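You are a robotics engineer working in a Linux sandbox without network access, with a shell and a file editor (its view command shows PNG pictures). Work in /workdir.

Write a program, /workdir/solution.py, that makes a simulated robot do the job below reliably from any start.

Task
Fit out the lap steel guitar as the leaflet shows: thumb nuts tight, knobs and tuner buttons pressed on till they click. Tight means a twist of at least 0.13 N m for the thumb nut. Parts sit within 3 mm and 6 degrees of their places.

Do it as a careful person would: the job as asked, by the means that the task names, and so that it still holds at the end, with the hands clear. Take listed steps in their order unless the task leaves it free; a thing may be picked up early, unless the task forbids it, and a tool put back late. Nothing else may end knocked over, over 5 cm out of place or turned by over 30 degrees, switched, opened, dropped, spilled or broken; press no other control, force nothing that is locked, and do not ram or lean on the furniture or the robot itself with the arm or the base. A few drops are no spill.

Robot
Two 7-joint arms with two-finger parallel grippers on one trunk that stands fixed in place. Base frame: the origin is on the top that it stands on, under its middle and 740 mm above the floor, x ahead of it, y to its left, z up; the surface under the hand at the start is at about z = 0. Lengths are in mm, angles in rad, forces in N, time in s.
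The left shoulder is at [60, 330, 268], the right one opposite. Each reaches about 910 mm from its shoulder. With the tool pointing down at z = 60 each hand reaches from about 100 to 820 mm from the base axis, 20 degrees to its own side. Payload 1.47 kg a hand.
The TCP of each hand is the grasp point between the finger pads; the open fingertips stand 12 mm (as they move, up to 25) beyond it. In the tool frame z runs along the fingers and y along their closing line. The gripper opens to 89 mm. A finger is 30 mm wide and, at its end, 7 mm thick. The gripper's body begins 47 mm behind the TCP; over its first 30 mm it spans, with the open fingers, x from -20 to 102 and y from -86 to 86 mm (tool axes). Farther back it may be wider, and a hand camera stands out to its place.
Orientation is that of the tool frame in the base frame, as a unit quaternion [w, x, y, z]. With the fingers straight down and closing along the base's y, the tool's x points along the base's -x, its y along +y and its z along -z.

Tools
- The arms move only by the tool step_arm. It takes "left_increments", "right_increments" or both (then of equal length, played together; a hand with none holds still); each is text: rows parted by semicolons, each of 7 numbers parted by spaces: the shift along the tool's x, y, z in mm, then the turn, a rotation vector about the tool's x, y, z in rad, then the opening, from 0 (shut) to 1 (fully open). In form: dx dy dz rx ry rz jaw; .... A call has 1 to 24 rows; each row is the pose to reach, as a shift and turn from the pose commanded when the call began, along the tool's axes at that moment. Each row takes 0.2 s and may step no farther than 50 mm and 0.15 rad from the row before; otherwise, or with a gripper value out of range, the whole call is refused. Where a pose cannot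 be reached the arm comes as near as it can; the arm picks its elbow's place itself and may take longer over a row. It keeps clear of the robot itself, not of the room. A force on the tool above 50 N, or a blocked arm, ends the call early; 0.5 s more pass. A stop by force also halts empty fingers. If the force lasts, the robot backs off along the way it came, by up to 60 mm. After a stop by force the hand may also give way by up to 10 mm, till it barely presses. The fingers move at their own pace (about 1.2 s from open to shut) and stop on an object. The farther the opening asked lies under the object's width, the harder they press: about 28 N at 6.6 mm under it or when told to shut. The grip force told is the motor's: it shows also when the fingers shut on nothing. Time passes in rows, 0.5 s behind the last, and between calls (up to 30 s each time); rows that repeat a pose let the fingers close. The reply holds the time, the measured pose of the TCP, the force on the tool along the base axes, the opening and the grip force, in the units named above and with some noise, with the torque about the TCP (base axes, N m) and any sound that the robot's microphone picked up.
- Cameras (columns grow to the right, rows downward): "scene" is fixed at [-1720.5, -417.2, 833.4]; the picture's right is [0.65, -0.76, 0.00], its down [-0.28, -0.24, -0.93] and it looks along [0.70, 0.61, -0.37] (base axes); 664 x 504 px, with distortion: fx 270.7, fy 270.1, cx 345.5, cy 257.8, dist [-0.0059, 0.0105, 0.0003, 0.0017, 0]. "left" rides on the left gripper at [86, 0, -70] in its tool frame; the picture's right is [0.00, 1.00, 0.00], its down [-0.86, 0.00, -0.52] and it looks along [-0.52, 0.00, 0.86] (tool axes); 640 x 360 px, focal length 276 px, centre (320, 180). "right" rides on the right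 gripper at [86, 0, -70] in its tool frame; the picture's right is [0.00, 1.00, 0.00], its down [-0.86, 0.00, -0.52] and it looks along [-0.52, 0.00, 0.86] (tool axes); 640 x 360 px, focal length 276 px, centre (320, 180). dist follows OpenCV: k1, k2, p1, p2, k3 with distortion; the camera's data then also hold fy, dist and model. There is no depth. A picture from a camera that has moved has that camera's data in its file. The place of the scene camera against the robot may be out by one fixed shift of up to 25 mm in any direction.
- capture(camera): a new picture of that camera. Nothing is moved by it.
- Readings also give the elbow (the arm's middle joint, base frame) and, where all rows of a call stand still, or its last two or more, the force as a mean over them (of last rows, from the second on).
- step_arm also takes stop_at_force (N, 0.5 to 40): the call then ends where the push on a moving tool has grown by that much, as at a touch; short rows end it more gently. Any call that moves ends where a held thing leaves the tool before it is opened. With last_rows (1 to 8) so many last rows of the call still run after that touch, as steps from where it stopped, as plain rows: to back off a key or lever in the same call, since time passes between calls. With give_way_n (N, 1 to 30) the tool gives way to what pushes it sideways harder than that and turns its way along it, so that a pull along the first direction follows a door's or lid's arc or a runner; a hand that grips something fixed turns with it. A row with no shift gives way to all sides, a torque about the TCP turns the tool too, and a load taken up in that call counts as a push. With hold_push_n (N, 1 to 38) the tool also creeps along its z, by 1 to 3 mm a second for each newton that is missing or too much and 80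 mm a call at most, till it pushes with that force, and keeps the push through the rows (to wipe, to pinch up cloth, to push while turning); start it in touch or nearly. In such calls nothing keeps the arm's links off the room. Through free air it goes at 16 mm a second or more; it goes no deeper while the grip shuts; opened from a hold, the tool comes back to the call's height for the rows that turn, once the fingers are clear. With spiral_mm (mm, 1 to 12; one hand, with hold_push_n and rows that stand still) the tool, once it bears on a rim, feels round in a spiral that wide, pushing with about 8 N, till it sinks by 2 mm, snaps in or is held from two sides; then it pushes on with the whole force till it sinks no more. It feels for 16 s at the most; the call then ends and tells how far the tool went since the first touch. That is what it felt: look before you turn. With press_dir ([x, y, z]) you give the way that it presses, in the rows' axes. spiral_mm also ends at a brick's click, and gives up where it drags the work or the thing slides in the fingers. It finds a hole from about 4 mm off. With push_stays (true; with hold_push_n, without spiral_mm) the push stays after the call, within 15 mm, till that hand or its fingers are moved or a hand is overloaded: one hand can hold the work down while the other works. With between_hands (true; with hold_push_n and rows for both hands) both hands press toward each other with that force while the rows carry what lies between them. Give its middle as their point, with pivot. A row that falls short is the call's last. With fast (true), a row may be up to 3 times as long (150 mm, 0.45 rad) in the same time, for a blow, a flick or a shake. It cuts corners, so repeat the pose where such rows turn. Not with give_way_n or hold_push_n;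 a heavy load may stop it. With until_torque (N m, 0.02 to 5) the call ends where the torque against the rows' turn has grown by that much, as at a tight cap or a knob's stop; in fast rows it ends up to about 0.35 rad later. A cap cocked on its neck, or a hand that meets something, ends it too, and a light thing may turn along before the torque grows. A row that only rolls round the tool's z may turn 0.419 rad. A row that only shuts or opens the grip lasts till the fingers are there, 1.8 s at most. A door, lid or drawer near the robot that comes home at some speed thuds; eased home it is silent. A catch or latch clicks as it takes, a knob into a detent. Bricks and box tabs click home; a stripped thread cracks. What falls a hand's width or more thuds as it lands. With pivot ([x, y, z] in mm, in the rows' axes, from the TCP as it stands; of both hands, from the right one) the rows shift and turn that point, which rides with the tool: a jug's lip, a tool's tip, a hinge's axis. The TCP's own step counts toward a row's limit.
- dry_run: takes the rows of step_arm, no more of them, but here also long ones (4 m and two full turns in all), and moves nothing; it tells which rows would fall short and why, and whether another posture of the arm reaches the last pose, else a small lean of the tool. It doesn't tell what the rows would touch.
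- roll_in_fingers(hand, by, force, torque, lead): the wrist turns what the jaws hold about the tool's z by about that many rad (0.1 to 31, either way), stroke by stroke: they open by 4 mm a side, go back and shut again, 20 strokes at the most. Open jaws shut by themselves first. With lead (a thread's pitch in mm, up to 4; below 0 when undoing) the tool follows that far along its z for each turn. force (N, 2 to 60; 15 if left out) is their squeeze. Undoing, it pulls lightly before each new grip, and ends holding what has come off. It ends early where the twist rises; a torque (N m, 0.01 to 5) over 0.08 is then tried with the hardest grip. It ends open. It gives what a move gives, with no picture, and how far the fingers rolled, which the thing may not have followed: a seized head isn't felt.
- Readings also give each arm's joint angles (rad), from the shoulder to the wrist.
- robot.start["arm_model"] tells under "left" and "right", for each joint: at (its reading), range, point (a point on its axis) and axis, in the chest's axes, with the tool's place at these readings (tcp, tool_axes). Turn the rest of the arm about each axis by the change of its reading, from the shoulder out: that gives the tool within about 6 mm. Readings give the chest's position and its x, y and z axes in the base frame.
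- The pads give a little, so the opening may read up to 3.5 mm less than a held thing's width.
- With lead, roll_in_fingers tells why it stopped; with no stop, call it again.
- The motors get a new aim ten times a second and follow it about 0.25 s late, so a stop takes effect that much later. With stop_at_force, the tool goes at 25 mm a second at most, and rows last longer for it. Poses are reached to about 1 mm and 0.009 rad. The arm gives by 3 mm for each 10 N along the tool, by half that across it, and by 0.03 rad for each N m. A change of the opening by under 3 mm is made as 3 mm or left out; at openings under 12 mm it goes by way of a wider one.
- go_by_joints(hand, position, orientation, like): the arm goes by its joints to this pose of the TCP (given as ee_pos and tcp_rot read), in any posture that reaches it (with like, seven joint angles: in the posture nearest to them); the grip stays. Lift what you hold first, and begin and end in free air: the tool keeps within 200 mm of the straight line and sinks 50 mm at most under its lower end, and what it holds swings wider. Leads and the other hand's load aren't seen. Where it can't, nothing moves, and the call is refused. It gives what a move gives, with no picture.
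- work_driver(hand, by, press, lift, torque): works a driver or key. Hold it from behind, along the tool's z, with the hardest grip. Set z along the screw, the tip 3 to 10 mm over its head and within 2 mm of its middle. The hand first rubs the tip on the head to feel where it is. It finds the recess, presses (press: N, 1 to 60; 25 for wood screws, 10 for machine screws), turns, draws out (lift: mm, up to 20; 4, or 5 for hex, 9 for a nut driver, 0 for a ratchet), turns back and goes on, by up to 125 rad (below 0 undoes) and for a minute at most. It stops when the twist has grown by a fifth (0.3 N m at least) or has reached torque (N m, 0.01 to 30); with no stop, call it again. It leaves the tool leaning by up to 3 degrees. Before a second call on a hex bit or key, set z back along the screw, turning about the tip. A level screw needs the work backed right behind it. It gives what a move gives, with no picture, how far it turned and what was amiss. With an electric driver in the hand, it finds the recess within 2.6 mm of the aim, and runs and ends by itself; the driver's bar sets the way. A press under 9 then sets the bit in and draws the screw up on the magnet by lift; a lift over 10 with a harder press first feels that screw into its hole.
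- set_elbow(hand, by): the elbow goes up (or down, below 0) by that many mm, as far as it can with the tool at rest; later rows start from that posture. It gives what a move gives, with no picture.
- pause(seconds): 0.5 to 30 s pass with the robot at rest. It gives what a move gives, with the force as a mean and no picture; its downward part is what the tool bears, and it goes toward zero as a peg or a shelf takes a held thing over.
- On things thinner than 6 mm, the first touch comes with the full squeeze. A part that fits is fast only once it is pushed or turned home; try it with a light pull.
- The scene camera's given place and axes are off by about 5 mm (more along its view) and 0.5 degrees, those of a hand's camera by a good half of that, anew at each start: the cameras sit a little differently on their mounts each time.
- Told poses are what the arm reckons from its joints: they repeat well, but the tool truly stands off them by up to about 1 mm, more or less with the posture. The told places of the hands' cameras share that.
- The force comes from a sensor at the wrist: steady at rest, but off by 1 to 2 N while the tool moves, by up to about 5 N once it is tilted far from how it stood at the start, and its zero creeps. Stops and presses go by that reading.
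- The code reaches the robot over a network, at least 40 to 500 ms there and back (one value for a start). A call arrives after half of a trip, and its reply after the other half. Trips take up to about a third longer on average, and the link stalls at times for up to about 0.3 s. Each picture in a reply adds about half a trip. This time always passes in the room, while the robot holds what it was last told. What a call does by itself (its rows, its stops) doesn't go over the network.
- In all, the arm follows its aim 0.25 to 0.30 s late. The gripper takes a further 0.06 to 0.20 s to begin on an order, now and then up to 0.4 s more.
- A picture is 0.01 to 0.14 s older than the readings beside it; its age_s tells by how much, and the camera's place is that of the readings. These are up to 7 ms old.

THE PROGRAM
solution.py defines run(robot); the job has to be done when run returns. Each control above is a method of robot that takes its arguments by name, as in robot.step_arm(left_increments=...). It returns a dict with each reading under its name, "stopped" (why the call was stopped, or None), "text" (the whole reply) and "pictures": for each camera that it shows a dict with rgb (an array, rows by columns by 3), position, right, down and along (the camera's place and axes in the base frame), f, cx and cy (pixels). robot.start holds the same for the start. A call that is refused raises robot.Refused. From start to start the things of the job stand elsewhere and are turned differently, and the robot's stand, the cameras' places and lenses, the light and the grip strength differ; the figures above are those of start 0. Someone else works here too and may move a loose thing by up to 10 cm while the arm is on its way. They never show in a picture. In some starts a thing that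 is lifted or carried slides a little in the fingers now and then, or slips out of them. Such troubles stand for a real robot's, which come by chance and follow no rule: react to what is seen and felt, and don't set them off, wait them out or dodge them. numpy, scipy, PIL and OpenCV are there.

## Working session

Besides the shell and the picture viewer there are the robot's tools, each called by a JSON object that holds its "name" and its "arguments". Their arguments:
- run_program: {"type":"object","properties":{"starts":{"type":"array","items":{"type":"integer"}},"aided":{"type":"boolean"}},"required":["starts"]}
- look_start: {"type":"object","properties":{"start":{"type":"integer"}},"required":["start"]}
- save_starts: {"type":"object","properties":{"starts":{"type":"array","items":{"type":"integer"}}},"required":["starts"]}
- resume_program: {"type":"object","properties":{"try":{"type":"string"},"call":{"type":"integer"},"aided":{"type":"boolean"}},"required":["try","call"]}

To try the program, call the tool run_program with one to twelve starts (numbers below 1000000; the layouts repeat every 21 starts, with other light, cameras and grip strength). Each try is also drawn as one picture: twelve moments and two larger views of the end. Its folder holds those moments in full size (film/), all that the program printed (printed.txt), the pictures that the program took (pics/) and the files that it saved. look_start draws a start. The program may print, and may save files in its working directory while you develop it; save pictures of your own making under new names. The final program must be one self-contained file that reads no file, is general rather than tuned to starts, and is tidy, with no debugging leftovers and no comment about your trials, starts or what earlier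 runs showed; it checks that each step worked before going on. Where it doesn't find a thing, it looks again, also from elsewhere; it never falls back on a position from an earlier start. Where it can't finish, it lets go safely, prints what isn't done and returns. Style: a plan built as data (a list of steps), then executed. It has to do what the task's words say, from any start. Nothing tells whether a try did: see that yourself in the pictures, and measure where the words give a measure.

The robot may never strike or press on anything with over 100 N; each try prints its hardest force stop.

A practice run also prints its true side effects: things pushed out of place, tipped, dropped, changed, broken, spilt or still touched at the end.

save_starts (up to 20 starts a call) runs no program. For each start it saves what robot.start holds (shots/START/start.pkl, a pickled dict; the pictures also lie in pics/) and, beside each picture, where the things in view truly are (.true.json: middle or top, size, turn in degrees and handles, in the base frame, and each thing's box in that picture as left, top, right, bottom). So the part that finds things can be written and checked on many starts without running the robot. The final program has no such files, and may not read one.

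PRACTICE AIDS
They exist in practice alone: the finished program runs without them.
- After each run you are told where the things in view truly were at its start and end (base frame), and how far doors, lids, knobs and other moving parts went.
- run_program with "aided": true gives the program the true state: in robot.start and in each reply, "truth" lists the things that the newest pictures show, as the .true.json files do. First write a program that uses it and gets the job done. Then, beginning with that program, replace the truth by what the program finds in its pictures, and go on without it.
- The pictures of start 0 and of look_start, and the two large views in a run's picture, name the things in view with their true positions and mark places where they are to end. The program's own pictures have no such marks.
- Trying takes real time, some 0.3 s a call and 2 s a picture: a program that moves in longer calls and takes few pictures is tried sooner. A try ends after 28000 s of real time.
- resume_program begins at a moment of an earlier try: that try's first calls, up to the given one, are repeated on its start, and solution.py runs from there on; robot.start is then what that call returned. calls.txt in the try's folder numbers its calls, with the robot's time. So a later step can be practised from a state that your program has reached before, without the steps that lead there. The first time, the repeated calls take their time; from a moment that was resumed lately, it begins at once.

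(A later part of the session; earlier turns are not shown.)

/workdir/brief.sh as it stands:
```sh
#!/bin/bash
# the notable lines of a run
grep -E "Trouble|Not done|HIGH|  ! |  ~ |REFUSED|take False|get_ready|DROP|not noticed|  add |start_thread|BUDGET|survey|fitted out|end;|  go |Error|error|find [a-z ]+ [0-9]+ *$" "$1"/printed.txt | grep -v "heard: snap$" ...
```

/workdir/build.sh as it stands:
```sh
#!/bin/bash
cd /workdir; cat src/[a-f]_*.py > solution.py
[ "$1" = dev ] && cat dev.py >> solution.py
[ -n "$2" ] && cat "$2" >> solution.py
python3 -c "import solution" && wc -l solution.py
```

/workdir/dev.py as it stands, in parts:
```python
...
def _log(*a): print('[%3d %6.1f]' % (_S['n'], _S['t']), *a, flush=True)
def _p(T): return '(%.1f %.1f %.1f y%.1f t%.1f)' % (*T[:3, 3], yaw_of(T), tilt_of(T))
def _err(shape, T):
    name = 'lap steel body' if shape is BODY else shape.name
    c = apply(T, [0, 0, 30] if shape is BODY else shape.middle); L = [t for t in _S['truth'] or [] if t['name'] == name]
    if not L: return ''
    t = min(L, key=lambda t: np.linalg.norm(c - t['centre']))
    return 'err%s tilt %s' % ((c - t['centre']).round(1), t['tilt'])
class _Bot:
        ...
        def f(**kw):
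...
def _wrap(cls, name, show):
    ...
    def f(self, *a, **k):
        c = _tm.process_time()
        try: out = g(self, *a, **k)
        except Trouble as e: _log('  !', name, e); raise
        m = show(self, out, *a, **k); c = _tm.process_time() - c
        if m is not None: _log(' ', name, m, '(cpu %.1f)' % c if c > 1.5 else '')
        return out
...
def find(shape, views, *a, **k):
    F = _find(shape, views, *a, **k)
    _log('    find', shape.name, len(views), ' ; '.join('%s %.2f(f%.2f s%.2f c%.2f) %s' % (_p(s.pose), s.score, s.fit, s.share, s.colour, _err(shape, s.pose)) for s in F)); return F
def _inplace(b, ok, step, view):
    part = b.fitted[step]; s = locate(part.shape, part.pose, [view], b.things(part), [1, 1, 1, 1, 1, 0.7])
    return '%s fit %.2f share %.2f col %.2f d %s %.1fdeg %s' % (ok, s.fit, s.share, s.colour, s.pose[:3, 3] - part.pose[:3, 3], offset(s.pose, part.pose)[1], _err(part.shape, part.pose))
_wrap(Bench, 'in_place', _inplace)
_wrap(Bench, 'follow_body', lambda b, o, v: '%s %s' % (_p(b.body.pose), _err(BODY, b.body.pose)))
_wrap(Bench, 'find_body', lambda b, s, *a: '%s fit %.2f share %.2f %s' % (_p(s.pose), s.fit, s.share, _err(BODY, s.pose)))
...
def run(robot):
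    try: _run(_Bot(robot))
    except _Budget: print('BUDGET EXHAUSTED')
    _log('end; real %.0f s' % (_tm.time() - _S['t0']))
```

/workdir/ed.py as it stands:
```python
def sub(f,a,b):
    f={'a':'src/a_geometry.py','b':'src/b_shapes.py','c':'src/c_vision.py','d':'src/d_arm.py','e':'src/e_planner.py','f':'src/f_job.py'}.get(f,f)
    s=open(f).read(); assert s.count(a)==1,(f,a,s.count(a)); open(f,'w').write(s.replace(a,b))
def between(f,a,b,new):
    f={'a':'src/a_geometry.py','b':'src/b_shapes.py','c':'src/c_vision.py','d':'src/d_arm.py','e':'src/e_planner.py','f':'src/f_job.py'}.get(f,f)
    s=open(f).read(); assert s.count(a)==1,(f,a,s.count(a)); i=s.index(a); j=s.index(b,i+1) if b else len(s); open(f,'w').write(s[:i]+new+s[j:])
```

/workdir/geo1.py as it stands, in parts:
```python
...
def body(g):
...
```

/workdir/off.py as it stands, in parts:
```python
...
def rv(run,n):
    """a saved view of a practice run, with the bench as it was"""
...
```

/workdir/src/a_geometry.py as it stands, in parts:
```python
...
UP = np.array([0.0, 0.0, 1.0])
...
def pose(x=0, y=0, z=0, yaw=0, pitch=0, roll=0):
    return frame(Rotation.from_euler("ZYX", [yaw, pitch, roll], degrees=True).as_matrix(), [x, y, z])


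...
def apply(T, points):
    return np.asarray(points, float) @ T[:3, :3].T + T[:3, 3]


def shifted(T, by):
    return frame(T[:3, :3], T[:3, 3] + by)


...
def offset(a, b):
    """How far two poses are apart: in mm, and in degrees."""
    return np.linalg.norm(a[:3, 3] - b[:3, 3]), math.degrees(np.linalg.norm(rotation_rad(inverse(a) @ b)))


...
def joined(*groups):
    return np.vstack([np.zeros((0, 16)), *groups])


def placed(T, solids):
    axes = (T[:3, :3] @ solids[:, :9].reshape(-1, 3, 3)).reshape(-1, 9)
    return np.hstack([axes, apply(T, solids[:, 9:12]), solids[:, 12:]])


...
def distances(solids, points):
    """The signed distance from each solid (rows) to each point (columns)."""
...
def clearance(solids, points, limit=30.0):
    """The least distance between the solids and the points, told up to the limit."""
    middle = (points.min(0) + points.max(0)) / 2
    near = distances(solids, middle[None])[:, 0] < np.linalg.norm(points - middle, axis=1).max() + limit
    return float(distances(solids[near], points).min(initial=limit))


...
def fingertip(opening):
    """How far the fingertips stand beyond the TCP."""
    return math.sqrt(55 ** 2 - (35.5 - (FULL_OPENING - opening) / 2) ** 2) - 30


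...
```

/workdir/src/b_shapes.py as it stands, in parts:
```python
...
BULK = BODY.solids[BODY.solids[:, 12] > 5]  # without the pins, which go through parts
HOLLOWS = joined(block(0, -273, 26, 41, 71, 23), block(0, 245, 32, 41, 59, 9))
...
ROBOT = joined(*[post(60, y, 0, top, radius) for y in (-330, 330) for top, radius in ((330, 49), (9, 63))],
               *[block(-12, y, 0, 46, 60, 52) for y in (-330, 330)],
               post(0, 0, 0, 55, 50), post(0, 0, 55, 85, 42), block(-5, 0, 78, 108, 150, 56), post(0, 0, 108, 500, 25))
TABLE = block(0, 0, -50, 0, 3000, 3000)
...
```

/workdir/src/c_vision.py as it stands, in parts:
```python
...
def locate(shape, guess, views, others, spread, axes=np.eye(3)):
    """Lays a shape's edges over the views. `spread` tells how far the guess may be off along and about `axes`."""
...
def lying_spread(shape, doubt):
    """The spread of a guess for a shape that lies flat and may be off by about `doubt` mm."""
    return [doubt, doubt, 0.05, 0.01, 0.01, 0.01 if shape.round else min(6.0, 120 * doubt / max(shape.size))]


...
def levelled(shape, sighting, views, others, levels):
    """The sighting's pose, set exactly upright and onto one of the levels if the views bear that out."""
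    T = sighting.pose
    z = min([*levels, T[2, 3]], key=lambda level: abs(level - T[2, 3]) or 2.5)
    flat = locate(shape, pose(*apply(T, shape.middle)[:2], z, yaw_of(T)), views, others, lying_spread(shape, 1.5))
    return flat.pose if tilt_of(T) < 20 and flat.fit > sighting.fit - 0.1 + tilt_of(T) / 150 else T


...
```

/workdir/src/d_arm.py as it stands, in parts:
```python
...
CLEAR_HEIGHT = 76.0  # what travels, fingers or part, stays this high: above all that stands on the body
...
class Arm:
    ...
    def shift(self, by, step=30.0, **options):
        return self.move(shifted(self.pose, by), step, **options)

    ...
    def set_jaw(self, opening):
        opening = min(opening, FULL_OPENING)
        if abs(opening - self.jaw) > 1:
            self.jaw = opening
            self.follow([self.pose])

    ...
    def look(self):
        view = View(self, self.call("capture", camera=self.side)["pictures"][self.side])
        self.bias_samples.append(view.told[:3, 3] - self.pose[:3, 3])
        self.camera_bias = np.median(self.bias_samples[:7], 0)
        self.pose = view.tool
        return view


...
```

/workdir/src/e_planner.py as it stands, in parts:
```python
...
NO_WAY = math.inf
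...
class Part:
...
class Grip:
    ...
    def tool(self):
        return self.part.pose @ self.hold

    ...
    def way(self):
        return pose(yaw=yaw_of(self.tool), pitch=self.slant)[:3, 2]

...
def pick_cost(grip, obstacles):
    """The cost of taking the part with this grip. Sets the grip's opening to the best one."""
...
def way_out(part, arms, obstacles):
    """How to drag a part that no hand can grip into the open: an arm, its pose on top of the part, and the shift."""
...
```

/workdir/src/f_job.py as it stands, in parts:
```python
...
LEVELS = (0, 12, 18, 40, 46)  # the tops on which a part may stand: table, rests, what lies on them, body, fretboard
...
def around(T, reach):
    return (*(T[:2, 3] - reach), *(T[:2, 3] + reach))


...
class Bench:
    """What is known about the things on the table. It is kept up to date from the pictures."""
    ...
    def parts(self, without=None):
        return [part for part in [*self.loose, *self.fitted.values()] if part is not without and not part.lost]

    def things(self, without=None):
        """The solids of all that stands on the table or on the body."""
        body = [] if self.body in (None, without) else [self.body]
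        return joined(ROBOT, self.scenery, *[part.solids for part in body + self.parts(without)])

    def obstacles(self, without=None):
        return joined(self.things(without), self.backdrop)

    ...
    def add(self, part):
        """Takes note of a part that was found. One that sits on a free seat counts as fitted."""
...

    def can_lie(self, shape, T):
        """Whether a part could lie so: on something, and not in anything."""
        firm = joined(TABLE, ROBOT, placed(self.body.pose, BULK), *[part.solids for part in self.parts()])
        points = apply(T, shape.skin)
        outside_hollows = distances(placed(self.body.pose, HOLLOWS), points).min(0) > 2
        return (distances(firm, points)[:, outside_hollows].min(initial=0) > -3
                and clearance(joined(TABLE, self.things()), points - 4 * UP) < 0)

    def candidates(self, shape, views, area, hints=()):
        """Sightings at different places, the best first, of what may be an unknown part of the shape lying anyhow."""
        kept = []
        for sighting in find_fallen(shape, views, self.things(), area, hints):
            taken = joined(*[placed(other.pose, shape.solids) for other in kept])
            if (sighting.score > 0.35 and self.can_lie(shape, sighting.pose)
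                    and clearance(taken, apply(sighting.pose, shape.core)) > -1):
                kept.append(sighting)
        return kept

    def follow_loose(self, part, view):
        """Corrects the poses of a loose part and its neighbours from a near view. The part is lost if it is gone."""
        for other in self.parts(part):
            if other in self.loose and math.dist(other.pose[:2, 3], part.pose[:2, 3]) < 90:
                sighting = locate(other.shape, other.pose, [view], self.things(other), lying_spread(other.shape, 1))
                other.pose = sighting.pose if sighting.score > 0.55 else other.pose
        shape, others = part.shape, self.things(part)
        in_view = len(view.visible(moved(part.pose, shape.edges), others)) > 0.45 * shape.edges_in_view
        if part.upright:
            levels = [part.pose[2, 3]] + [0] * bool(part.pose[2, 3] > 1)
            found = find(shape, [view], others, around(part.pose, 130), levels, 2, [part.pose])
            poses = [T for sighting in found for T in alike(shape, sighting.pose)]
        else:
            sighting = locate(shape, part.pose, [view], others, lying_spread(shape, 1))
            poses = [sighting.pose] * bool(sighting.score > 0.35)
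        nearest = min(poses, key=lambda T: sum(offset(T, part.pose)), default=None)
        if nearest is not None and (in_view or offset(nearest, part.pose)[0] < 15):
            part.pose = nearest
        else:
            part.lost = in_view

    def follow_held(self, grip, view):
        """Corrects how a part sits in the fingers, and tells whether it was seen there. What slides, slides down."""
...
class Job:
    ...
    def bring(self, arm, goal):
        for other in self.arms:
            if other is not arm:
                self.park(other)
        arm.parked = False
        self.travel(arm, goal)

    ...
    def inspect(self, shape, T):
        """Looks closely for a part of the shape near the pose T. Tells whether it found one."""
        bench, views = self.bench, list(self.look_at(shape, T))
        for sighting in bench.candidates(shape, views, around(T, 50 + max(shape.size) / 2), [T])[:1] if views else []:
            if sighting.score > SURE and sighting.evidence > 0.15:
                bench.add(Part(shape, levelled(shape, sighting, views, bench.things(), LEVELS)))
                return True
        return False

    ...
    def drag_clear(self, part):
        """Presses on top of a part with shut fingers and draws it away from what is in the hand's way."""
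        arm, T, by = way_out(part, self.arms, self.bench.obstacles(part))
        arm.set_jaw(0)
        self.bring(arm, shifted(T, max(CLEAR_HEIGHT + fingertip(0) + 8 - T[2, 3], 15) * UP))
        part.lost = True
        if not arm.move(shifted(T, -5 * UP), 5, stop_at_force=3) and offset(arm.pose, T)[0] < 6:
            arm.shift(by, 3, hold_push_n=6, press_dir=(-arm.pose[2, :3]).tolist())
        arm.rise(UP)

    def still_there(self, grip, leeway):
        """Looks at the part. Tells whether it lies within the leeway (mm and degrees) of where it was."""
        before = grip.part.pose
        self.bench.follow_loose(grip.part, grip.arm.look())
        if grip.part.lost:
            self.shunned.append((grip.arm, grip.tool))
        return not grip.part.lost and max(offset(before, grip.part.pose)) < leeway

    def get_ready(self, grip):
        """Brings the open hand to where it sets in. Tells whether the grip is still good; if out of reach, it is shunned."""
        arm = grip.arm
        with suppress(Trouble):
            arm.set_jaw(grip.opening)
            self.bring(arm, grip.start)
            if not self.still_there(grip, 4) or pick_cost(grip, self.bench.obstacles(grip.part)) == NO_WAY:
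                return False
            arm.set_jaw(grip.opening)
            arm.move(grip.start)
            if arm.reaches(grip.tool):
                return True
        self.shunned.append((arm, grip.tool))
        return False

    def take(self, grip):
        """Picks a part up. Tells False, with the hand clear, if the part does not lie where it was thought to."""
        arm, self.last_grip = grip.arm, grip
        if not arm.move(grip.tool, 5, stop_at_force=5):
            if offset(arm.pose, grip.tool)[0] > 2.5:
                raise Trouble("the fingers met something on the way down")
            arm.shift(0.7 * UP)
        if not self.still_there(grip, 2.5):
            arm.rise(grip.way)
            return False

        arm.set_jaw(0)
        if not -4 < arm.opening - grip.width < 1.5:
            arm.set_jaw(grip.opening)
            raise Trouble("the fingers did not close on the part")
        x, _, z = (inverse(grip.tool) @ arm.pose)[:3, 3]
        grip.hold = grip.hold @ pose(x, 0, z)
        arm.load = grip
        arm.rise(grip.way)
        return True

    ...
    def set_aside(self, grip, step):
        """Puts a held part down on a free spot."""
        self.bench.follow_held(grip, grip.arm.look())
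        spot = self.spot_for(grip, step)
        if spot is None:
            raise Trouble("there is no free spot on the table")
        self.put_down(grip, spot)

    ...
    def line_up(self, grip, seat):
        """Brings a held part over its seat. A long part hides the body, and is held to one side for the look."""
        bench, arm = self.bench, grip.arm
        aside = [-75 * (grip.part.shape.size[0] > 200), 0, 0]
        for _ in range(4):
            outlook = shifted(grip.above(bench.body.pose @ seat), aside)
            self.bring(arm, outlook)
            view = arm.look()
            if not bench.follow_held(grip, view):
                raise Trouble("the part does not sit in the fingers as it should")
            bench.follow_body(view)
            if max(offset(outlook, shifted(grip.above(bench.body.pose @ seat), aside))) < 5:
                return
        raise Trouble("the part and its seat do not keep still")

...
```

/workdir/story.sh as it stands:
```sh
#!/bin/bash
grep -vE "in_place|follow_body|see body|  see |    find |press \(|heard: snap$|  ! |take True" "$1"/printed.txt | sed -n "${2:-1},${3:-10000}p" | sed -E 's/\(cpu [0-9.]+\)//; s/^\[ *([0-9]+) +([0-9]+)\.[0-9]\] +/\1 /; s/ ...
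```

View /workdir/v/m.png

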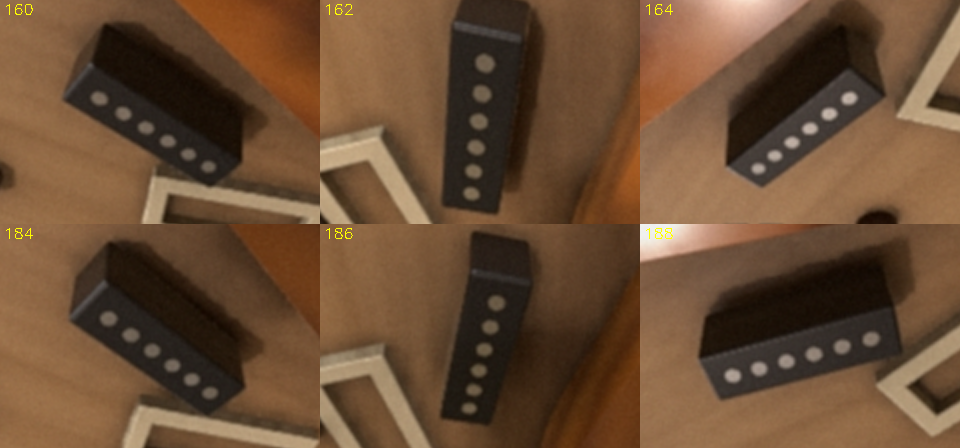

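```bash
cd /workdir && cat > t.py <<'E'
from ed import *
between('f','    def can_lie(','    def candidates(','''    def can_lie(self, shape, T):
        """Whether a part could lie so: on something, and not in anything."""
        points = apply(T, shape.skin)
        exposed = points[distances(placed(self.body.pose, HOLLOWS), points).min(0) > 2]
        in_parts = distances(joined(*[part.solids for part in self.parts()]), apply(T, shape.core)) < -0.7
        return (distances(joined(TABLE, ROBOT, placed(self.body.pose, BULK)), exposed).min(initial=0) > -3
                and in_parts.any(0).mean() < 0.25 and clearance(joined(TABLE, self.things()), points - 4 * UP) < 0)

''')
between('f','    def follow_loose(','        shape, others = part.shape, self.things(part)\n        in_view','''    def follow_neighbours(self, part, views):
        """Corrects the poses of the loose parts around a part. Any of them may have been moved into the hand's way."""
        for other in self.parts(part):
            if other in self.loose and math.dist(other.pose[:2, 3], part.pose[:2, 3]) < 190:
                shape, others = other.shape, self.things(other)
                found = [locate(shape, other.pose, views, others, lying_spread(shape, 1))]
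                if found[0].score < 0.55 and other.upright:
                    found += find(shape, views, others, around(other.pose, 110), [0])
                if found[-1].score > 0.55:
                    other.pose = found[-1].pose

    def follow_loose(self, part, view):
        """Corrects the pose of a loose part from a near view. The part is lost if it is gone."""
''')
sub('f','''                bench.add(Part(shape, levelled(shape, sighting, views, bench.things(), LEVELS)))
''','''                part = Part(shape, levelled(shape, sighting, views, bench.things(), LEVELS))
                bench.add(part)
                bench.follow_neighbours(part, views)
''')
between('f','    def still_there(','    def get_ready(','''    def still_there(self, grip, view, leeway):
        """Tells whether the view shows the part within the leeway (mm and degrees) of where it was."""
        before = grip.part.pose
        self.bench.follow_loose(grip.part, view)
        if grip.part.lost:
            self.shunned.append((grip.arm, grip.tool))
        return not grip.part.lost and max(offset(before, grip.part.pose)) < leeway

''')
sub('f','''            if not self.still_there(grip, 4) or pick_cost(grip, self.bench.obstacles(grip.part)) == NO_WAY:
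                return False
''','''            view = arm.look()
            if not self.still_there(grip, view, 4):
                return False
            self.bench.follow_neighbours(grip.part, [view])
            if pick_cost(grip, self.bench.obstacles(grip.part)) == NO_WAY:
                return False
''')
sub('f','if not self.still_there(grip, 2.5):','if not self.still_there(grip, arm.look(), 2.5):')
sub('f','''        self.bench.follow_held(grip, grip.arm.look())
        spot =''','''        view = grip.arm.look()
        self.bench.follow_held(grip, view)
        self.bench.follow_neighbours(grip.part, [view])
        spot =''')
sub('f','''            arm.shift(by, 3, hold_push_n=6, press_dir=(-arm.pose[2, :3]).tolist())
''','''            arm.shift(by, 3, hold_push_n=6, press_dir=(-arm.pose[2, :3]).tolist())
            part.pose = shifted(part.pose, by)
''')
sub('dev.py','''_wrap(Bench, 'in_place', _inplace)
''','''_wrap(Bench, 'in_place', lambda b, ok, step, view: (lambda m: None if 'share 0.00' in m or _sys._getframe(4).f_code.co_name == 'review' or _sys._getframe(3).f_code.co_name == '<genexpr>' else m)(_inplace(b, ok, step, view)))
_fn = Bench.follow_neighbours
def _nb(b, part, views):
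    global _quiet
    old = [(p, p.pose) for p in b.loose]; _quiet = True; _fn(b, part, views); _quiet = False
    for p, T in old:
        if offset(T, p.pose)[0] > 3: _log('  NEIGHBOUR', p.shape.name, _p(T), '->', _p(p.pose), _err(p.shape, p.pose))
Bench.follow_neighbours = _nb; _quiet = False
''')
sub('dev.py',"    _log('    find', shape.name","    if _quiet: return F\n    _log('    find', shape.name")
sub('dev.py',"""    _log('end; real""","""    print('.\\n' * 24, end='')
    _log('end; real""")
sub('brief.sh','|DROP|','|DROP|NEIGHBOUR|drag_clear|')
sub('story.sh','"in_place|','"^\\.$|in_place|')
E
python3 t.py; cat > t_nb.py <<'E'
# offline: false re-associations of neighbours in saved near views
from off import *
for run in sys.argv[1:]:
    fs=sorted(int(f[-7:-4]) for f in glob.glob(f'runs/{run}/v*.pkl')); t0=time.time(); n0=0
    for n in fs:
        v=rv(run,n); b=v.b
        if n<52 or not b.loose or v.tool[2,3]>135 or v.tool[2,3]<60: continue
        me=v.held or min(b.loose,key=lambda p:math.dist(p.pose[:2,3],v.tool[:2,3]))
        if math.dist(me.pose[:2,3],v.tool[:2,3])>90: continue
        if not v.held: b.follow_loose(me,v)
        old=[(p,p.pose) for p in b.loose]; b.follow_neighbours(me,[v]); n0+=1
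        for p,T in old:
            if offset(T,p.pose)[0]>3:
                c=apply(p.pose,p.shape.middle); L=[t['centre'] for t in v.d['truth'] if t['name']==p.shape.name]
                print(run,n,p.shape.name,T[:3,3].round(),'->',p.pose[:3,3].round(),'err',min([math.dist(c,x) for x in L],default=-1).__round__(1),flush=True)
    print(run,n0,'views %.1f s each'%((time.time()-t0)/n0))
E
(timeout 560 python3 t_nb.py 030_start2 029_start7 > v/n1.txt & timeout 560 python3 t_nb.py 030_start14 029_start18 026_start19 > v/n2.txt; wait); cat v/n1.txt v/n2.txt
```

```text
030_start2 73 pickup [229. -24.   0.] -> [198.  68.  -0.] err 0.6
030_start2 91 pickup [229. -24.   0.] -> [198.  68.  -0.] err 0.7
030_start2 98 pickup [229. -24.   0.] -> [198.  68.  -0.] err 0.7
030_start2 115 pickup [229. -24.   0.] -> [198.  68.  -0.] err 0.5
030_start2 131 pickup [229. -24.   0.] -> [197.  68.  -0.] err 0.6
030_start2 147 pickup [229. -24.   0.] -> [194.  69.  -0.] err 0.7
030_start2 165 pickup [229. -24.   0.] -> [192.  69.  -0.] err 0.9
030_start2 182 pickup [229. -24.   0.] -> [193.  70.  -0.] err 1.1
030_start2 472 thumb nut [ 160. -321.    0.] -> [ 231. -257.    0.] err -1
030_start2 554 tuner button [110.  81.  -0.] -> [104.  80.   0.] err -1
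030_start2 39 views 0.5 s each
029_start7 54 tuner button [122.  77.   0.] -> [ 24. 178.   0.] err 1.8
029_start7 414 tuner button [ 69. 225.  -0.] -> [ 27. 178.  -0.] err 1.1
029_start7 474 tuner button [ 69. 225.  -0.] -> [ 26. 178.  -0.] err 1.2
029_start7 476 tuner button [ 36. 216.  -0.] -> [ 27. 178.   0.] err 1.3
029_start7 607 tuner button [ 35. 215.  -0.] -> [ 30. 176.  -0.] err 0.7
029_start7 74 views 0.2 s each
030_start14 191 pickup surround [ 230. -226.    0.] -> [ 210. -228.    0.] err 0.7
030_start14 198 pickup surround [ 230. -226.    0.] -> [ 210. -229.    0.] err 0.9
030_start14 217 pickup surround [ 230. -226.    0.] -> [ 210. -229.    0.] err 1.3
030_start14 217 control knob [ 176. -223.    0.] -> [ 168. -225.    0.] err 1.6
030_start14 224 pickup surround [ 230. -226.    0.] -> [ 207. -219.    0.] err 9.0
030_start14 224 control knob [ 176. -223.    0.] -> [ 168. -225.    0.] err 1.4
030_start14 262 pickup surround [ 230. -226.    0.] -> [ 209. -228.    0.] err 0.8
030_start14 280 pickup surround [ 230. -226.    0.] -> [ 210. -228.    0.] err 0.8
030_start14 280 control knob [ 172. -111.    0.] -> [166. -91.  -0.] err 0.5
030_start14 298 control knob [ 176. -223.    0.] -> [ 168. -225.   -0.] err 1.2
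030_start14 301 control knob [ 176. -223.    0.] -> [ 168. -224.   -0.] err 0.8
030_start14 319 control knob [ 176. -223.    0.] -> [ 169. -225.   -0.] err 0.9
030_start14 413 control knob [ 176. -223.    0.] -> [ 168. -225.    0.] err 0.8
030_start14 40 views 0.4 s each
029_start18 495 tuner button [ 33. 143.  -0.] -> [54. 96. -0.] err 0.8
029_start18 64 views 0.2 s each
026_start19 39 views 0.2 s each
```

```bash
cd /workdir && cat > t.py <<'E'
from ed import *
sub('f','''        arm, T, by = way_out(part, self.arms, self.bench.obstacles(part))
''','''        part.lost = True
        arm, T, by = way_out(part, self.arms, self.bench.obstacles())
''')
sub('f','''15) * UP))
        part.lost = True
''','''15) * UP))
''')
sub('f','''        part.lost = True
        arm, T, by = way_out(part, self.arms, self.bench.obstacles())
        arm.set_jaw(0)
        self.bring(arm, shifted(T, max(CLEAR_HEIGHT + fingertip(0) + 8 - T[2, 3], 15) * UP))
''','''        part.lost = True
        arm, T, by = way_out(part, self.arms, self.bench.obstacles())
        arm.set_jaw(0)
        self.bring(arm, shifted(T, max(CLEAR_HEIGHT + fingertip(0) + 8 - T[2, 3], 15) * UP))
''')
E
python3 t.py; ./build.sh dev; rm -rf src_bak3; cp -r src src_bak3
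```

```text
2009 solution.py
```

{"name": "run_program", "arguments": {"starts": [24,26,28,30], "aided": true}}

```text
start 24: the program ran to its end; ended at 1778 s after 1009 calls; force stops 0; side effects: none; picture: runs/031_start24/film.png
truly, at the start (base frame, mm): fretboard middle [210.0, 285.0, 15.0], turned -90.0 degrees; bone nut bar middle [127.0, 116.0, 12.0], turned 21.0 degrees; pickup middle [188.0, 11.0, 15.0], turned 7.0 degrees; pickup surround middle [184.0, -96.0, 5.0], turned 8.0 degrees; control plate middle [90.0, -118.0, 14.0], turned -79.0 degrees; bridge middle [199.0, -252.0, 9.0], turned 9.0 degrees; lap steel body middle [322.0, 105.0, 30.0], turned -90.0 degrees; leaflet middle [525.0, 242.0, 133.0], turned -92.0 degrees; packet of strings middle [280.0, 620.0, 9.0], turned -82.0 degrees; short batten rest middle [90.0, -118.0, 6.0], turned -79.0 degrees; long batten rest middle [210.0, 285.0, 6.0], turned -90.0 degrees
truly, at the end (base frame, mm): fretboard middle [322.0, 138.0, 43.0], turned -90.0 degrees; pickup middle [321.0, -168.0, 41.0], turned 90.0 degrees; pickup surround middle [320.0, -168.0, 45.0], turned 90.0 degrees; control plate middle [385.0, -142.0, 42.0], turned 90.0 degrees; bridge middle [320.0, -232.0, 48.0], turned -90.0 degrees; thumb nut middle [291.0, -232.0, 59.0], turned -145.0 degrees; thumb nut middle [351.0, -232.0, 59.0], turned 167.0 degrees; control knob middle [385.0, -112.0, 54.0], turned -46.0 degrees; control knob middle [385.0, -172.0, 54.0], turned -71.0 degrees; tuner button middle [92.0, 264.0, 8.0], turned -140.0 degrees; tuner button middle [294.0, 426.0, 59.0], turned 156.0 degrees; tuner button middle [294.0, 462.0, 59.0], turned -106.0 degrees; long batten rest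 middle [210.0, 285.0, 6.0], turned -90.0 degrees; tin of wax middle [280.0, -420.0, 16.0], turned -90.0 degrees; lap steel body middle [321.0, 105.0, 30.0], turned -90.0 degrees; short batten rest middle [90.0, -118.0, 6.0], turned -79.0 degrees
shunned 31 
[973 1748.4]   choose left tuner button at (96.9 255.0 7.8 y-149.3 t84.4) tool (95.7 257.1 30.1 y-59.5 t145.0) lean 25 w 15 open 31 RELAY 2 
[977 1752.6]   ~ dry_run left hand would fall short: row 5, 6, 7, 8 (row 5: the arm would meet the robot's body; short by 4.0 mm and 0.0 rad; no clear posture reaches the last pose from here)
[977 1752.6]   get_ready False  shunned 32 
[977 1752.6]   choose left tuner button at (97.3 254.9 7.8 y-149.3 t84.4) tool (100.2 250.0 35.2 y-59.5 t145.0) lean 25 w 15 open 31 RELAY 2 
[981 1756.7]   ~ dry_run left hand would fall short: row 6, 7, 8 (row 6: the arm would meet the robot's body; short by 4.0 mm and 0.0 rad; no clear posture reaches the last pose from here)
[981 1756.7]   get_ready False  shunned 33 
[981 1756.7]   choose left tuner button at (97.1 255.1 7.8 y-149.3 t84.4) tool (95.8 257.2 35.3 y-59.5 t145.0) lean 25 w 15 open 31 RELAY 2 
[985 1761.0]   ~ dry_run left hand would fall short: row 5, 6, 7, 8 (row 5: the arm would meet the robot's body; short by 7.0 mm and 0.0 rad; no clear posture reaches the last pose from here)
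[985 1761.0]   get_ready False  shunned 34 
[985 1761.0]   choose left tuner button at (97.1 254.9 7.8 y-149.3 t84.4) tool (99.9 250.1 30.1 y-59.5 t145.0) lean 25 w 15 open 31 RELAY 2 
[989 1765.2]   ~ dry_run left hand would fall short: row 7, 8 (row 7: the arm would meet the robot's body; short by 13.0 mm and 0.0 rad; no clear posture reaches the last pose from here)
[989 1765.2]   get_ready False  shunned 35 
[989 1765.2]   choose left tuner button at (97.3 254.8 7.8 y-149.3 t84.4) tool (100.2 250.0 30.1 y-59.5 t145.0) lean 25 w 15 open 31 RELAY 2 
[993 1769.5]   ~ dry_run left hand would fall short: row 7, 8 (row 7: the arm would meet the robot's body; short by 13.0 mm and 0.0 rad; no clear posture reaches the last pose from here)
[993 1769.5]   get_ready False  shunned 36 
[993 1769.5]   choose left tuner button at (97.1 255.2 7.8 y-149.3 t84.4) tool (95.9 257.3 35.3 y-59.5 t145.0) lean 25 w 15 open 31 RELAY 2 
[997 1773.8]   ~ dry_run left hand would fall short: row 5, 6, 7, 8 (row 5: the arm would meet the robot's body; short by 7.0 mm and 0.0 rad; no clear posture reaches the last pose from here)
[997 1773.8]   get_ready False  shunned 37 
[997 1773.8]   choose left tuner button at (97.2 255.0 7.8 y-149.3 t84.4) tool (96.0 257.0 30.1 y-59.5 t145.0) lean 25 w 15 open 31 RELAY 2 
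BUDGET EXHAUSTED
.
.
.
.
.
.
.
.
.
.
.
.
.
.
.
.
.
.
.
.
.
.
.
.
[1001 1778.1] end; real 1424 s

start 26: the program ran to its end; ended at 1080 s after 534 calls; force stops 0; side effects: none; picture: runs/031_start26/film.png
truly, at the start (base frame, mm): fretboard middle [260.0, 235.0, 15.0], turned -90.0 degrees; pickup middle [226.0, -26.0, 15.0], turned 6.0 degrees; pickup surround middle [217.0, -164.0, 5.0], turned -5.0 degrees; control plate middle [114.0, -66.0, 14.0], turned -112.0 degrees; bridge middle [240.0, -321.0, 9.0], turned 17.0 degrees; thumb nut middle [112.0, -166.0, 7.0], turned -89.0 degrees; control knob middle [201.0, 40.0, 9.0], turned -82.0 degrees; control knob middle [178.0, -77.0, 9.0], turned -84.0 degrees; lap steel body middle [372.0, 55.0, 30.0], turned -90.0 degrees; leaflet middle [593.0, 114.0, 133.0], turned -97.0 degrees; packet of strings middle [330.0, 570.0, 9.0], turned -82.0 degrees; short batten rest middle [114.0, -66.0, 6.0], turned -112.0 degrees
truly, at the end (base frame, mm): fretboard middle [372.0, 88.0, 43.0], turned -90.0 degrees; bone nut bar middle [372.0, 300.0, 44.0], turned 90.0 degrees; pickup middle [372.0, -218.0, 41.0], turned -90.0 degrees; pickup surround middle [372.0, -218.0, 45.0], turned -90.0 degrees; control plate middle [436.0, -192.0, 42.0], turned 90.0 degrees; bridge middle [372.0, -282.0, 48.0], turned 90.0 degrees; thumb nut middle [402.0, -282.0, 59.0], turned -145.0 degrees; thumb nut middle [342.0, -282.0, 59.0], turned -83.0 degrees; control knob middle [436.0, -222.0, 54.0], turned 173.0 degrees; control knob middle [436.0, -162.0, 54.0], turned -115.0 degrees; packet of strings middle [330.0, 570.0, 9.0], turned -82.0 degrees; tin of wax middle [330.0, -470.0, 16.0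], turned -90.0 degrees; long batten rest middle [260.0, 235.0, 6.0], turned -90.0 degrees; banded pack of coasters middle [340.0, 870.0, 12.0], turned -90.0 degrees
-0.0 t0.0) 0.68(f0.75 s0.84 c0.40) err[ 0.2  0.  -0.4] tilt 0
[489 1013.9]   take True opening 15.6 
[490 1013.9]     see tuner button fit 0.82 share 0.60 d [-1.07  0.43  1.77] [-0.04  7.61  0.07] err[-1.1  1.1 -0.8] tilt 0
[495 1023.9]   lower gap 0.40 at (175.0 100.0 0.0 y0.0 t0.0) off [ 0.17 -0.75] F [-0.7  0.2 -0.1] 
[497 1027.5]   choose left tuner button at (175.2 99.3 0.0 y-0.4 t0.0) tool (175.2 99.3 33.0 y-60.4 t180.0) lean 0 w 16 open 32  
[500 1031.1]     find tuner button 1 (175.6 99.2 0.0 y-0.4 t0.0) 0.75(f0.75 s1.00 c0.73) err[-0.4  0.2 -0.5] tilt 0
[504 1036.3]     find tuner button 1 (175.8 98.9 0.0 y-0.4 t0.0) 0.58(f0.58 s0.94 c0.67) err[-0.2 -0.1 -0.5] tilt 0
[506 1039.9]   take True opening 15.6 
[508 1042.1]     see tuner button fit 0.83 share 0.69 d [-0.19  0.02  0.14] [ 0.09  1.   -0.01] err[-0.2 -0.4 -0.1] tilt 0
[508 1042.1]     see body fit 0.77 share 1.15 d [-0.24 -0.17  0.03] [ 0.    0.   -0.02] 
[508 1042.1]   follow_body (372.1 54.8 -0.0 y0.1 t0.0)  
[512 1048.6]   lower gap 0.37 at (343.7 339.8 49.0 y120.1 t0.0) off [0.53 0.18] F [-0.6 -0.1  0.4] 
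[515 1051.1]     see body fit 0.77 share 1.05 d [ 0.27  0.23 -0.17] [-0. -0.  0.] 
[515 1051.1]   follow_body (372.5 55.1 0.1 y0.1 t0.0)  
[515 1051.1]   in_place True fit 0.83 share 0.95 col 0.98 d [0.44 0.62 0.82] 0.8deg err[ 0.   0.  -0.2] tilt 0 
[522 1060.6]   ~ step_arm heard: snap
[522 1060.6]       press (343.9 339.9 92.1 y60.0 t179.9) [-6.2 -1.1 24.3]
[525 1062.9]     see body fit 0.76 share 1.10 d [-0.2   0.11 -0.33] [-0.01 -0.   -0.01] 
[525 1062.9]   follow_body (372.2 55.2 0.0 y0.1 t0.0)  
[525 1062.9]   in_place True fit 0.77 share 0.48 col 0.85 d [0.16 0.53 0.91] 0.4deg err[-0.2  0.2 -0.5] tilt 0 
[525 1062.9]   carry_out the tuner button at (-28, 285) on the body True  ======== real 847 s (cpu 2.5)
[527 1066.5]     see body fit 0.68 share 0.38 d [-0.63 -0.46 -0.19] [-0.   -0.   -0.05] err[-0.4 -0.2 -0.2] tilt 0
[527 1066.5]   follow_body (371.7 55.2 -0.1 y0.1 t0.0) err[-0.3  0.2 -0.1] tilt 0 
[529 1069.0]     see body fit 0.72 share 1.15 d [0.46 0.14 0.1 ] [ 0.01  0.   -0.03] 
[529 1069.0]   follow_body (372.0 55.2 -0.1 y0.0 t0.0)  
[531 1073.3]     see body fit 0.82 share 0.23 d [-0.43  0.43 -0.42] [ 0.02  0.   -0.  ] err[-0.5  0.7 -0.4] tilt 0
[531 1073.3]   follow_body (371.8 55.2 -0.2 y0.0 t0.0) err[-0.2  0.2 -0.2] tilt 0 
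[531 1073.3]   review left: [] (cpu 1.6)
The guitar is fitted out.
.
.
.
.
.
.
.
.
.
.
.
.
.
.
.
.
.
.
.
.
.
.
.
.
[533 1079.8] end; real 858 s

start 28: the program ran to its end; ended at 1248 s after 670 calls; force stops 0; side effects: none; picture: runs/031_start28/film.png
truly, at the start (base frame, mm): fretboard middle [210.0, 185.0, 15.0], turned -90.0 degrees; pickup middle [198.0, -71.0, 15.0], turned 5.0 degrees; pickup surround middle [171.0, -185.0, 5.0], turned 4.0 degrees; control plate middle [72.0, -141.0, 14.0], turned -80.0 degrees; leaflet middle [528.0, 37.0, 133.0], turned -92.0 degrees; lap steel body middle [322.0, 5.0, 30.0], turned -90.0 degrees
truly, at the end (base frame, mm): fretboard middle [322.0, 38.0, 43.0], turned -90.0 degrees; bone nut bar middle [322.0, 250.0, 44.0], turned -90.0 degrees; pickup middle [322.0, -268.0, 41.0], turned -90.0 degrees; pickup surround middle [322.0, -268.0, 45.0], turned -90.0 degrees; control plate middle [386.0, -243.0, 42.0], turned 90.0 degrees; bridge middle [321.0, -332.0, 48.0], turned -90.0 degrees; thumb nut middle [292.0, -332.0, 59.0], turned -159.0 degrees; thumb nut middle [352.0, -332.0, 59.0], turned -36.0 degrees; control knob middle [386.0, -272.0, 54.0], turned -146.0 degrees; control knob middle [386.0, -212.0, 54.0], turned -143.0 degrees; tuner button middle [294.0, 326.0, 59.0], turned -156.0 degrees; tuner button middle [294.0, 362.0, 59.0], turned 0.0 degrees; tuner button middle [350.0, 290.0, 59.0], turned -23.0 degrees; tuner button middle [350.0, 326.0, 59.0], turned -61.0 degrees; tuner button middle [294.0, 290.0, 59.0], turned 169.0 degrees; tuner button middle [350.0, 362.0, 59.0], turned 19.0 degrees
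t 0
[632 1198.3]   lower gap -0.39 at (125.0 100.0 0.0 y-60.0 t0.0) off [0.21 0.37] F [ 0.4 -0.5  0.1] 
[634 1201.3]   choose left tuner button at (125.2 100.4 0.0 y-60.0 t0.0) tool (125.2 100.4 33.0 y15.0 t180.0) lean 0 w 16 open 32  
[637 1204.7]     find tuner button 1 (126.2 98.8 0.0 y-60.0 t0.0) 0.77(f0.77 s1.00 c0.91) err[ 0.2 -0.2 -0.5] tilt 0
[641 1209.2]     find tuner button 1 (126.5 99.4 0.0 y0.0 t0.0) 0.71(f0.71 s0.95 c0.73) err[ 0.5  0.4 -0.5] tilt 0
[643 1212.2]   take True opening 15.7 
[645 1215.7]     see tuner button fit 0.77 share 0.70 d [-0.14 -0.4   0.24] [-0.02  0.4   0.  ] err[ 0.5 -0.7  0.1] tilt 0
[645 1215.7]     see body fit 0.75 share 1.02 d [ 0.12 -0.38  0.2 ] [0.01 0.   0.08] err[ 0.6 -0.5  0.1] tilt 0
[645 1215.7]   follow_body (322.1 4.8 0.0 y-0.1 t0.0) err[ 0.1 -0.2  0. ] tilt 0 
[649 1221.5]   lower gap -0.35 at (294.6 289.9 49.0 y-135.1 t0.0) off [0.62 0.02] F [-0.3 -0.3  0.3] 
[652 1223.7]     see body fit 0.76 share 0.90 d [-0.29 -0.41  0.23] [ 0.01 -0.    0.11] err[ 0.3 -0.6  0.2] tilt 0
[652 1223.7]   follow_body (321.9 4.9 -0.1 y-0.1 t0.0) err[-0.1 -0.1 -0.1] tilt 0 
[652 1223.7]   in_place True fit 0.63 share 0.95 col 1.00 d [ 0.42 -0.64  0.99] 0.7deg err[ 0.4 -0.  -0.4] tilt 0 
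[658 1230.9]   ~ step_arm heard: snap
[658 1230.9]       press (294.3 290.1 92.5 y-59.8 t179.9) [-6.1  0.2 18.4]
[661 1232.7]     see body fit 0.74 share 1.02 d [ 0.2  -0.41  0.28] [ 0.01 -0.    0.1 ] err[ 0.5 -0.4  0.1] tilt 0
[661 1232.7]   follow_body (322.0 5.0 -0.1 y-0.1 t0.0) err[-0.  -0.  -0.1] tilt 0 
[661 1232.7]   in_place True fit 0.60 share 0.51 col 0.99 d [ 0.27 -0.99  0.72] 1.1deg err[ 0.7  0.1 -0.6] tilt 0 
[661 1232.7]   carry_out the tuner button at (-28, 285) on the body True  ======== real 1018 s (cpu 2.6)
[663 1235.6]     see body fit 0.70 share 1.16 d [-0.29 -1.33 -0.17] [-0.01 -0.   -0.03] err[-0.3 -1.3 -0.3] tilt 0
[663 1235.6]   follow_body (321.5 3.7 -0.3 y-0.2 t0.0) err[-0.5 -1.3 -0.3] tilt 0 
[665 1239.2]     see body fit 0.80 share 0.24 d [ 0.37 -0.5  -0.11] [ 0.   -0.    0.04] err[-0.3 -1.7 -0.4] tilt 0
[665 1239.2]   follow_body (321.7 3.7 -0.3 y-0.2 t0.0) err[-0.3 -1.3 -0.3] tilt 0 
[669 1246.2]     see body fit 0.80 share 1.20 d [-0.52  1.13 -0.13] [-0.01  0.    0.03] err[-0.6 -0.1 -0.4] tilt 0
[669 1246.2]   follow_body (321.0 4.8 -0.5 y-0.2 t0.0) err[-1.  -0.2 -0.5] tilt 0 
[669 1246.2]   review left: [] 
The guitar is fitted out.
.
.
.
.
.
.
.
.
.
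.
.
.
.
.
.
.
.
.
.
.
.
.
.
.
[670 1248.3] end; real 1029 s

start 30: the program ran to its end; ended at 1177 s after 606 calls; force stops 0; side effects: none; picture: runs/031_start30/film.png
truly, at the start (base frame, mm): fretboard middle [210.0, 185.0, 15.0], turned -90.0 degrees; pickup middle [204.0, -86.0, 15.0], turned 10.0 degrees; pickup surround middle [154.0, -193.0, 5.0], turned -12.0 degrees; control plate middle [74.0, -115.0, 14.0], turned -72.0 degrees; bridge middle [189.0, -361.0, 9.0], turned 29.0 degrees; thumb nut middle [12.0, -213.0, 7.0], turned -117.0 degrees; control knob middle [129.0, 26.0, 9.0], turned -78.0 degrees; control knob middle [139.0, -95.0, 9.0], turned -72.0 degrees; leaflet middle [527.0, 39.0, 133.0], turned -88.0 degrees; lap steel body middle [322.0, 5.0, 30.0], turned -90.0 degrees; short batten rest middle [74.0, -115.0, 6.0], turned -72.0 degrees
truly, at the end (base frame, mm): fretboard middle [321.0, 38.0, 43.0], turned -90.0 degrees; bone nut bar middle [322.0, 250.0, 44.0], turned -90.0 degrees; pickup middle [321.0, -268.0, 41.0], turned -90.0 degrees; pickup surround middle [321.0, -268.0, 45.0], turned -90.0 degrees; control plate middle [386.0, -242.0, 42.0], turned 90.0 degrees; bridge middle [321.0, -332.0, 48.0], turned 90.0 degrees; thumb nut middle [291.0, -332.0, 59.0], turned 124.0 degrees; thumb nut middle [351.0, -332.0, 59.0], turned 178.0 degrees; control knob middle [385.0, -272.0, 54.0], turned -137.0 degrees; control knob middle [386.0, -212.0, 54.0], turned -73.0 degrees; tuner button middle [294.0, 290.0, 59.0], turned -104.0 degrees; tuner button middle [294.0, 362.0, 59.0], turned -25.0 degrees; tuner button middle [294.0, 326.0, 59.0], turned -155.0 degrees; tuner button middle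 [350.0, 290.0, 59.0], turned -90.0 degrees; tuner button middle [350.0, 326.0, 59.0], turned -90.0 degrees; tuner button middle [350.0, 362.0, 59.0], turned 12.0 degrees
 y-0.1 t0.0) 0.56(f0.57 s0.84 c0.48) err[ 0.7 -0.  -0.6] tilt 0
[555 1113.5]   take True opening 15.9 
[556 1113.5]     see tuner button fit 0.87 share 0.66 d [-0.7  -0.24 -0.  ] [-0.01 -2.77  0.01] err[-0.4 -0.2  0. ] tilt 0
[561 1122.7]   lower gap 0.67 at (125.0 100.0 0.0 y30.0 t0.0) off [0.77 0.05] F [-0.3 -0.1 -0.3] 
[563 1126.0]   choose left tuner button at (125.8 100.0 0.0 y29.8 t0.0) tool (125.8 100.0 33.0 y14.8 t180.0) lean 0 w 16 open 32  
[566 1129.8]     find tuner button 1 (125.1 99.8 0.0 y-0.0 t0.0) 0.84(f0.84 s1.00 c0.85) err[-0.9 -0.2 -0.5] tilt 0
[570 1134.7]     find tuner button 1 (125.6 99.7 0.0 y30.0 t0.0) 0.74(f0.74 s0.95 c0.57) err[-0.4 -0.3 -0.5] tilt 0
[572 1138.1]   take True opening 15.9 
[574 1141.7]     see tuner button fit 0.82 share 0.70 d [ 0.01 -0.3   0.06] [0.   0.29 0.  ] err[ 0.5 -0.  -0. ] tilt 0
[574 1141.7]     see body fit 0.78 share 0.97 d [ 0.12 -0.28  0.32] [0.01 0.   0.06] 
[574 1141.7]   follow_body (321.7 5.1 0.1 y-0.1 t0.0)  
[578 1148.0]   lower gap 0.23 at (294.0 290.1 49.1 y-45.1 t0.0) off [0.01 0.06] F [ 0.8  0.5 -0.2] 
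[581 1150.2]     see body fit 0.77 share 0.87 d [-0.18 -0.41  0.27] [ 0.01 -0.    0.07] 
[581 1150.2]   follow_body (321.6 5.2 0.1 y-0.1 t0.0)  
[581 1150.2]   in_place True fit 0.68 share 0.95 col 0.95 d [-0.15 -0.57  0.85] 0.7deg err[-0.2  0.2 -0.2] tilt 0 
[588 1158.9]   ~ step_arm heard: snap
[588 1158.9]       press (293.7 290.3 92.2 y-60.0 t179.2) [-3.7  2.5 21.6]
[591 1161.1]     see body fit 0.79 share 0.96 d [ 0.09 -0.5   0.32] [0.02 0.   0.05] 
[591 1161.1]   follow_body (321.6 5.0 0.1 y-0.1 t0.0)  
[591 1161.1]   in_place True fit 0.62 share 0.57 col 0.89 d [ 0.43 -0.68  0.53] 0.8deg err[-0.1  0.1 -0.4] tilt 0 
[591 1161.1]   carry_out the tuner button at (-28, 285) on the body True  ======== real 948 s (cpu 20.1)
[593 1164.2]     see body fit 0.73 share 1.11 d [-0.26 -0.79 -0.15] [-0.    0.    0.02] err[-0.6 -0.8 -0. ] tilt 0
[593 1164.2]   follow_body (321.4 4.2 -0.1 y-0.1 t0.0) err[-0.6 -0.8 -0.1] tilt 0 
[595 1167.9]     see body fit 0.83 share 0.24 d [-0.31 -0.01 -0.37] [ 0.01  0.   -0.03] err[-0.8 -0.8 -0.4] tilt 0
[595 1167.9]   follow_body (321.3 4.2 -0.2 y-0.1 t0.0) err[-0.7 -0.8 -0.2] tilt 0 
[599 1174.6]     see body fit 0.82 share 1.24 d [-0.2   0.79  0.01] [-0.    0.    0.01] 
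[599 1174.6]   follow_body (321.0 4.8 -0.3 y-0.1 t0.0)  
[599 1174.6]   review left: [] 
The guitar is fitted out.
.
.
.
.
.
.
.
.
.
.
.
.
.
.
.
.
.
.
.
.
.
.
.
.
[600 1176.7] end; real 958 s
```

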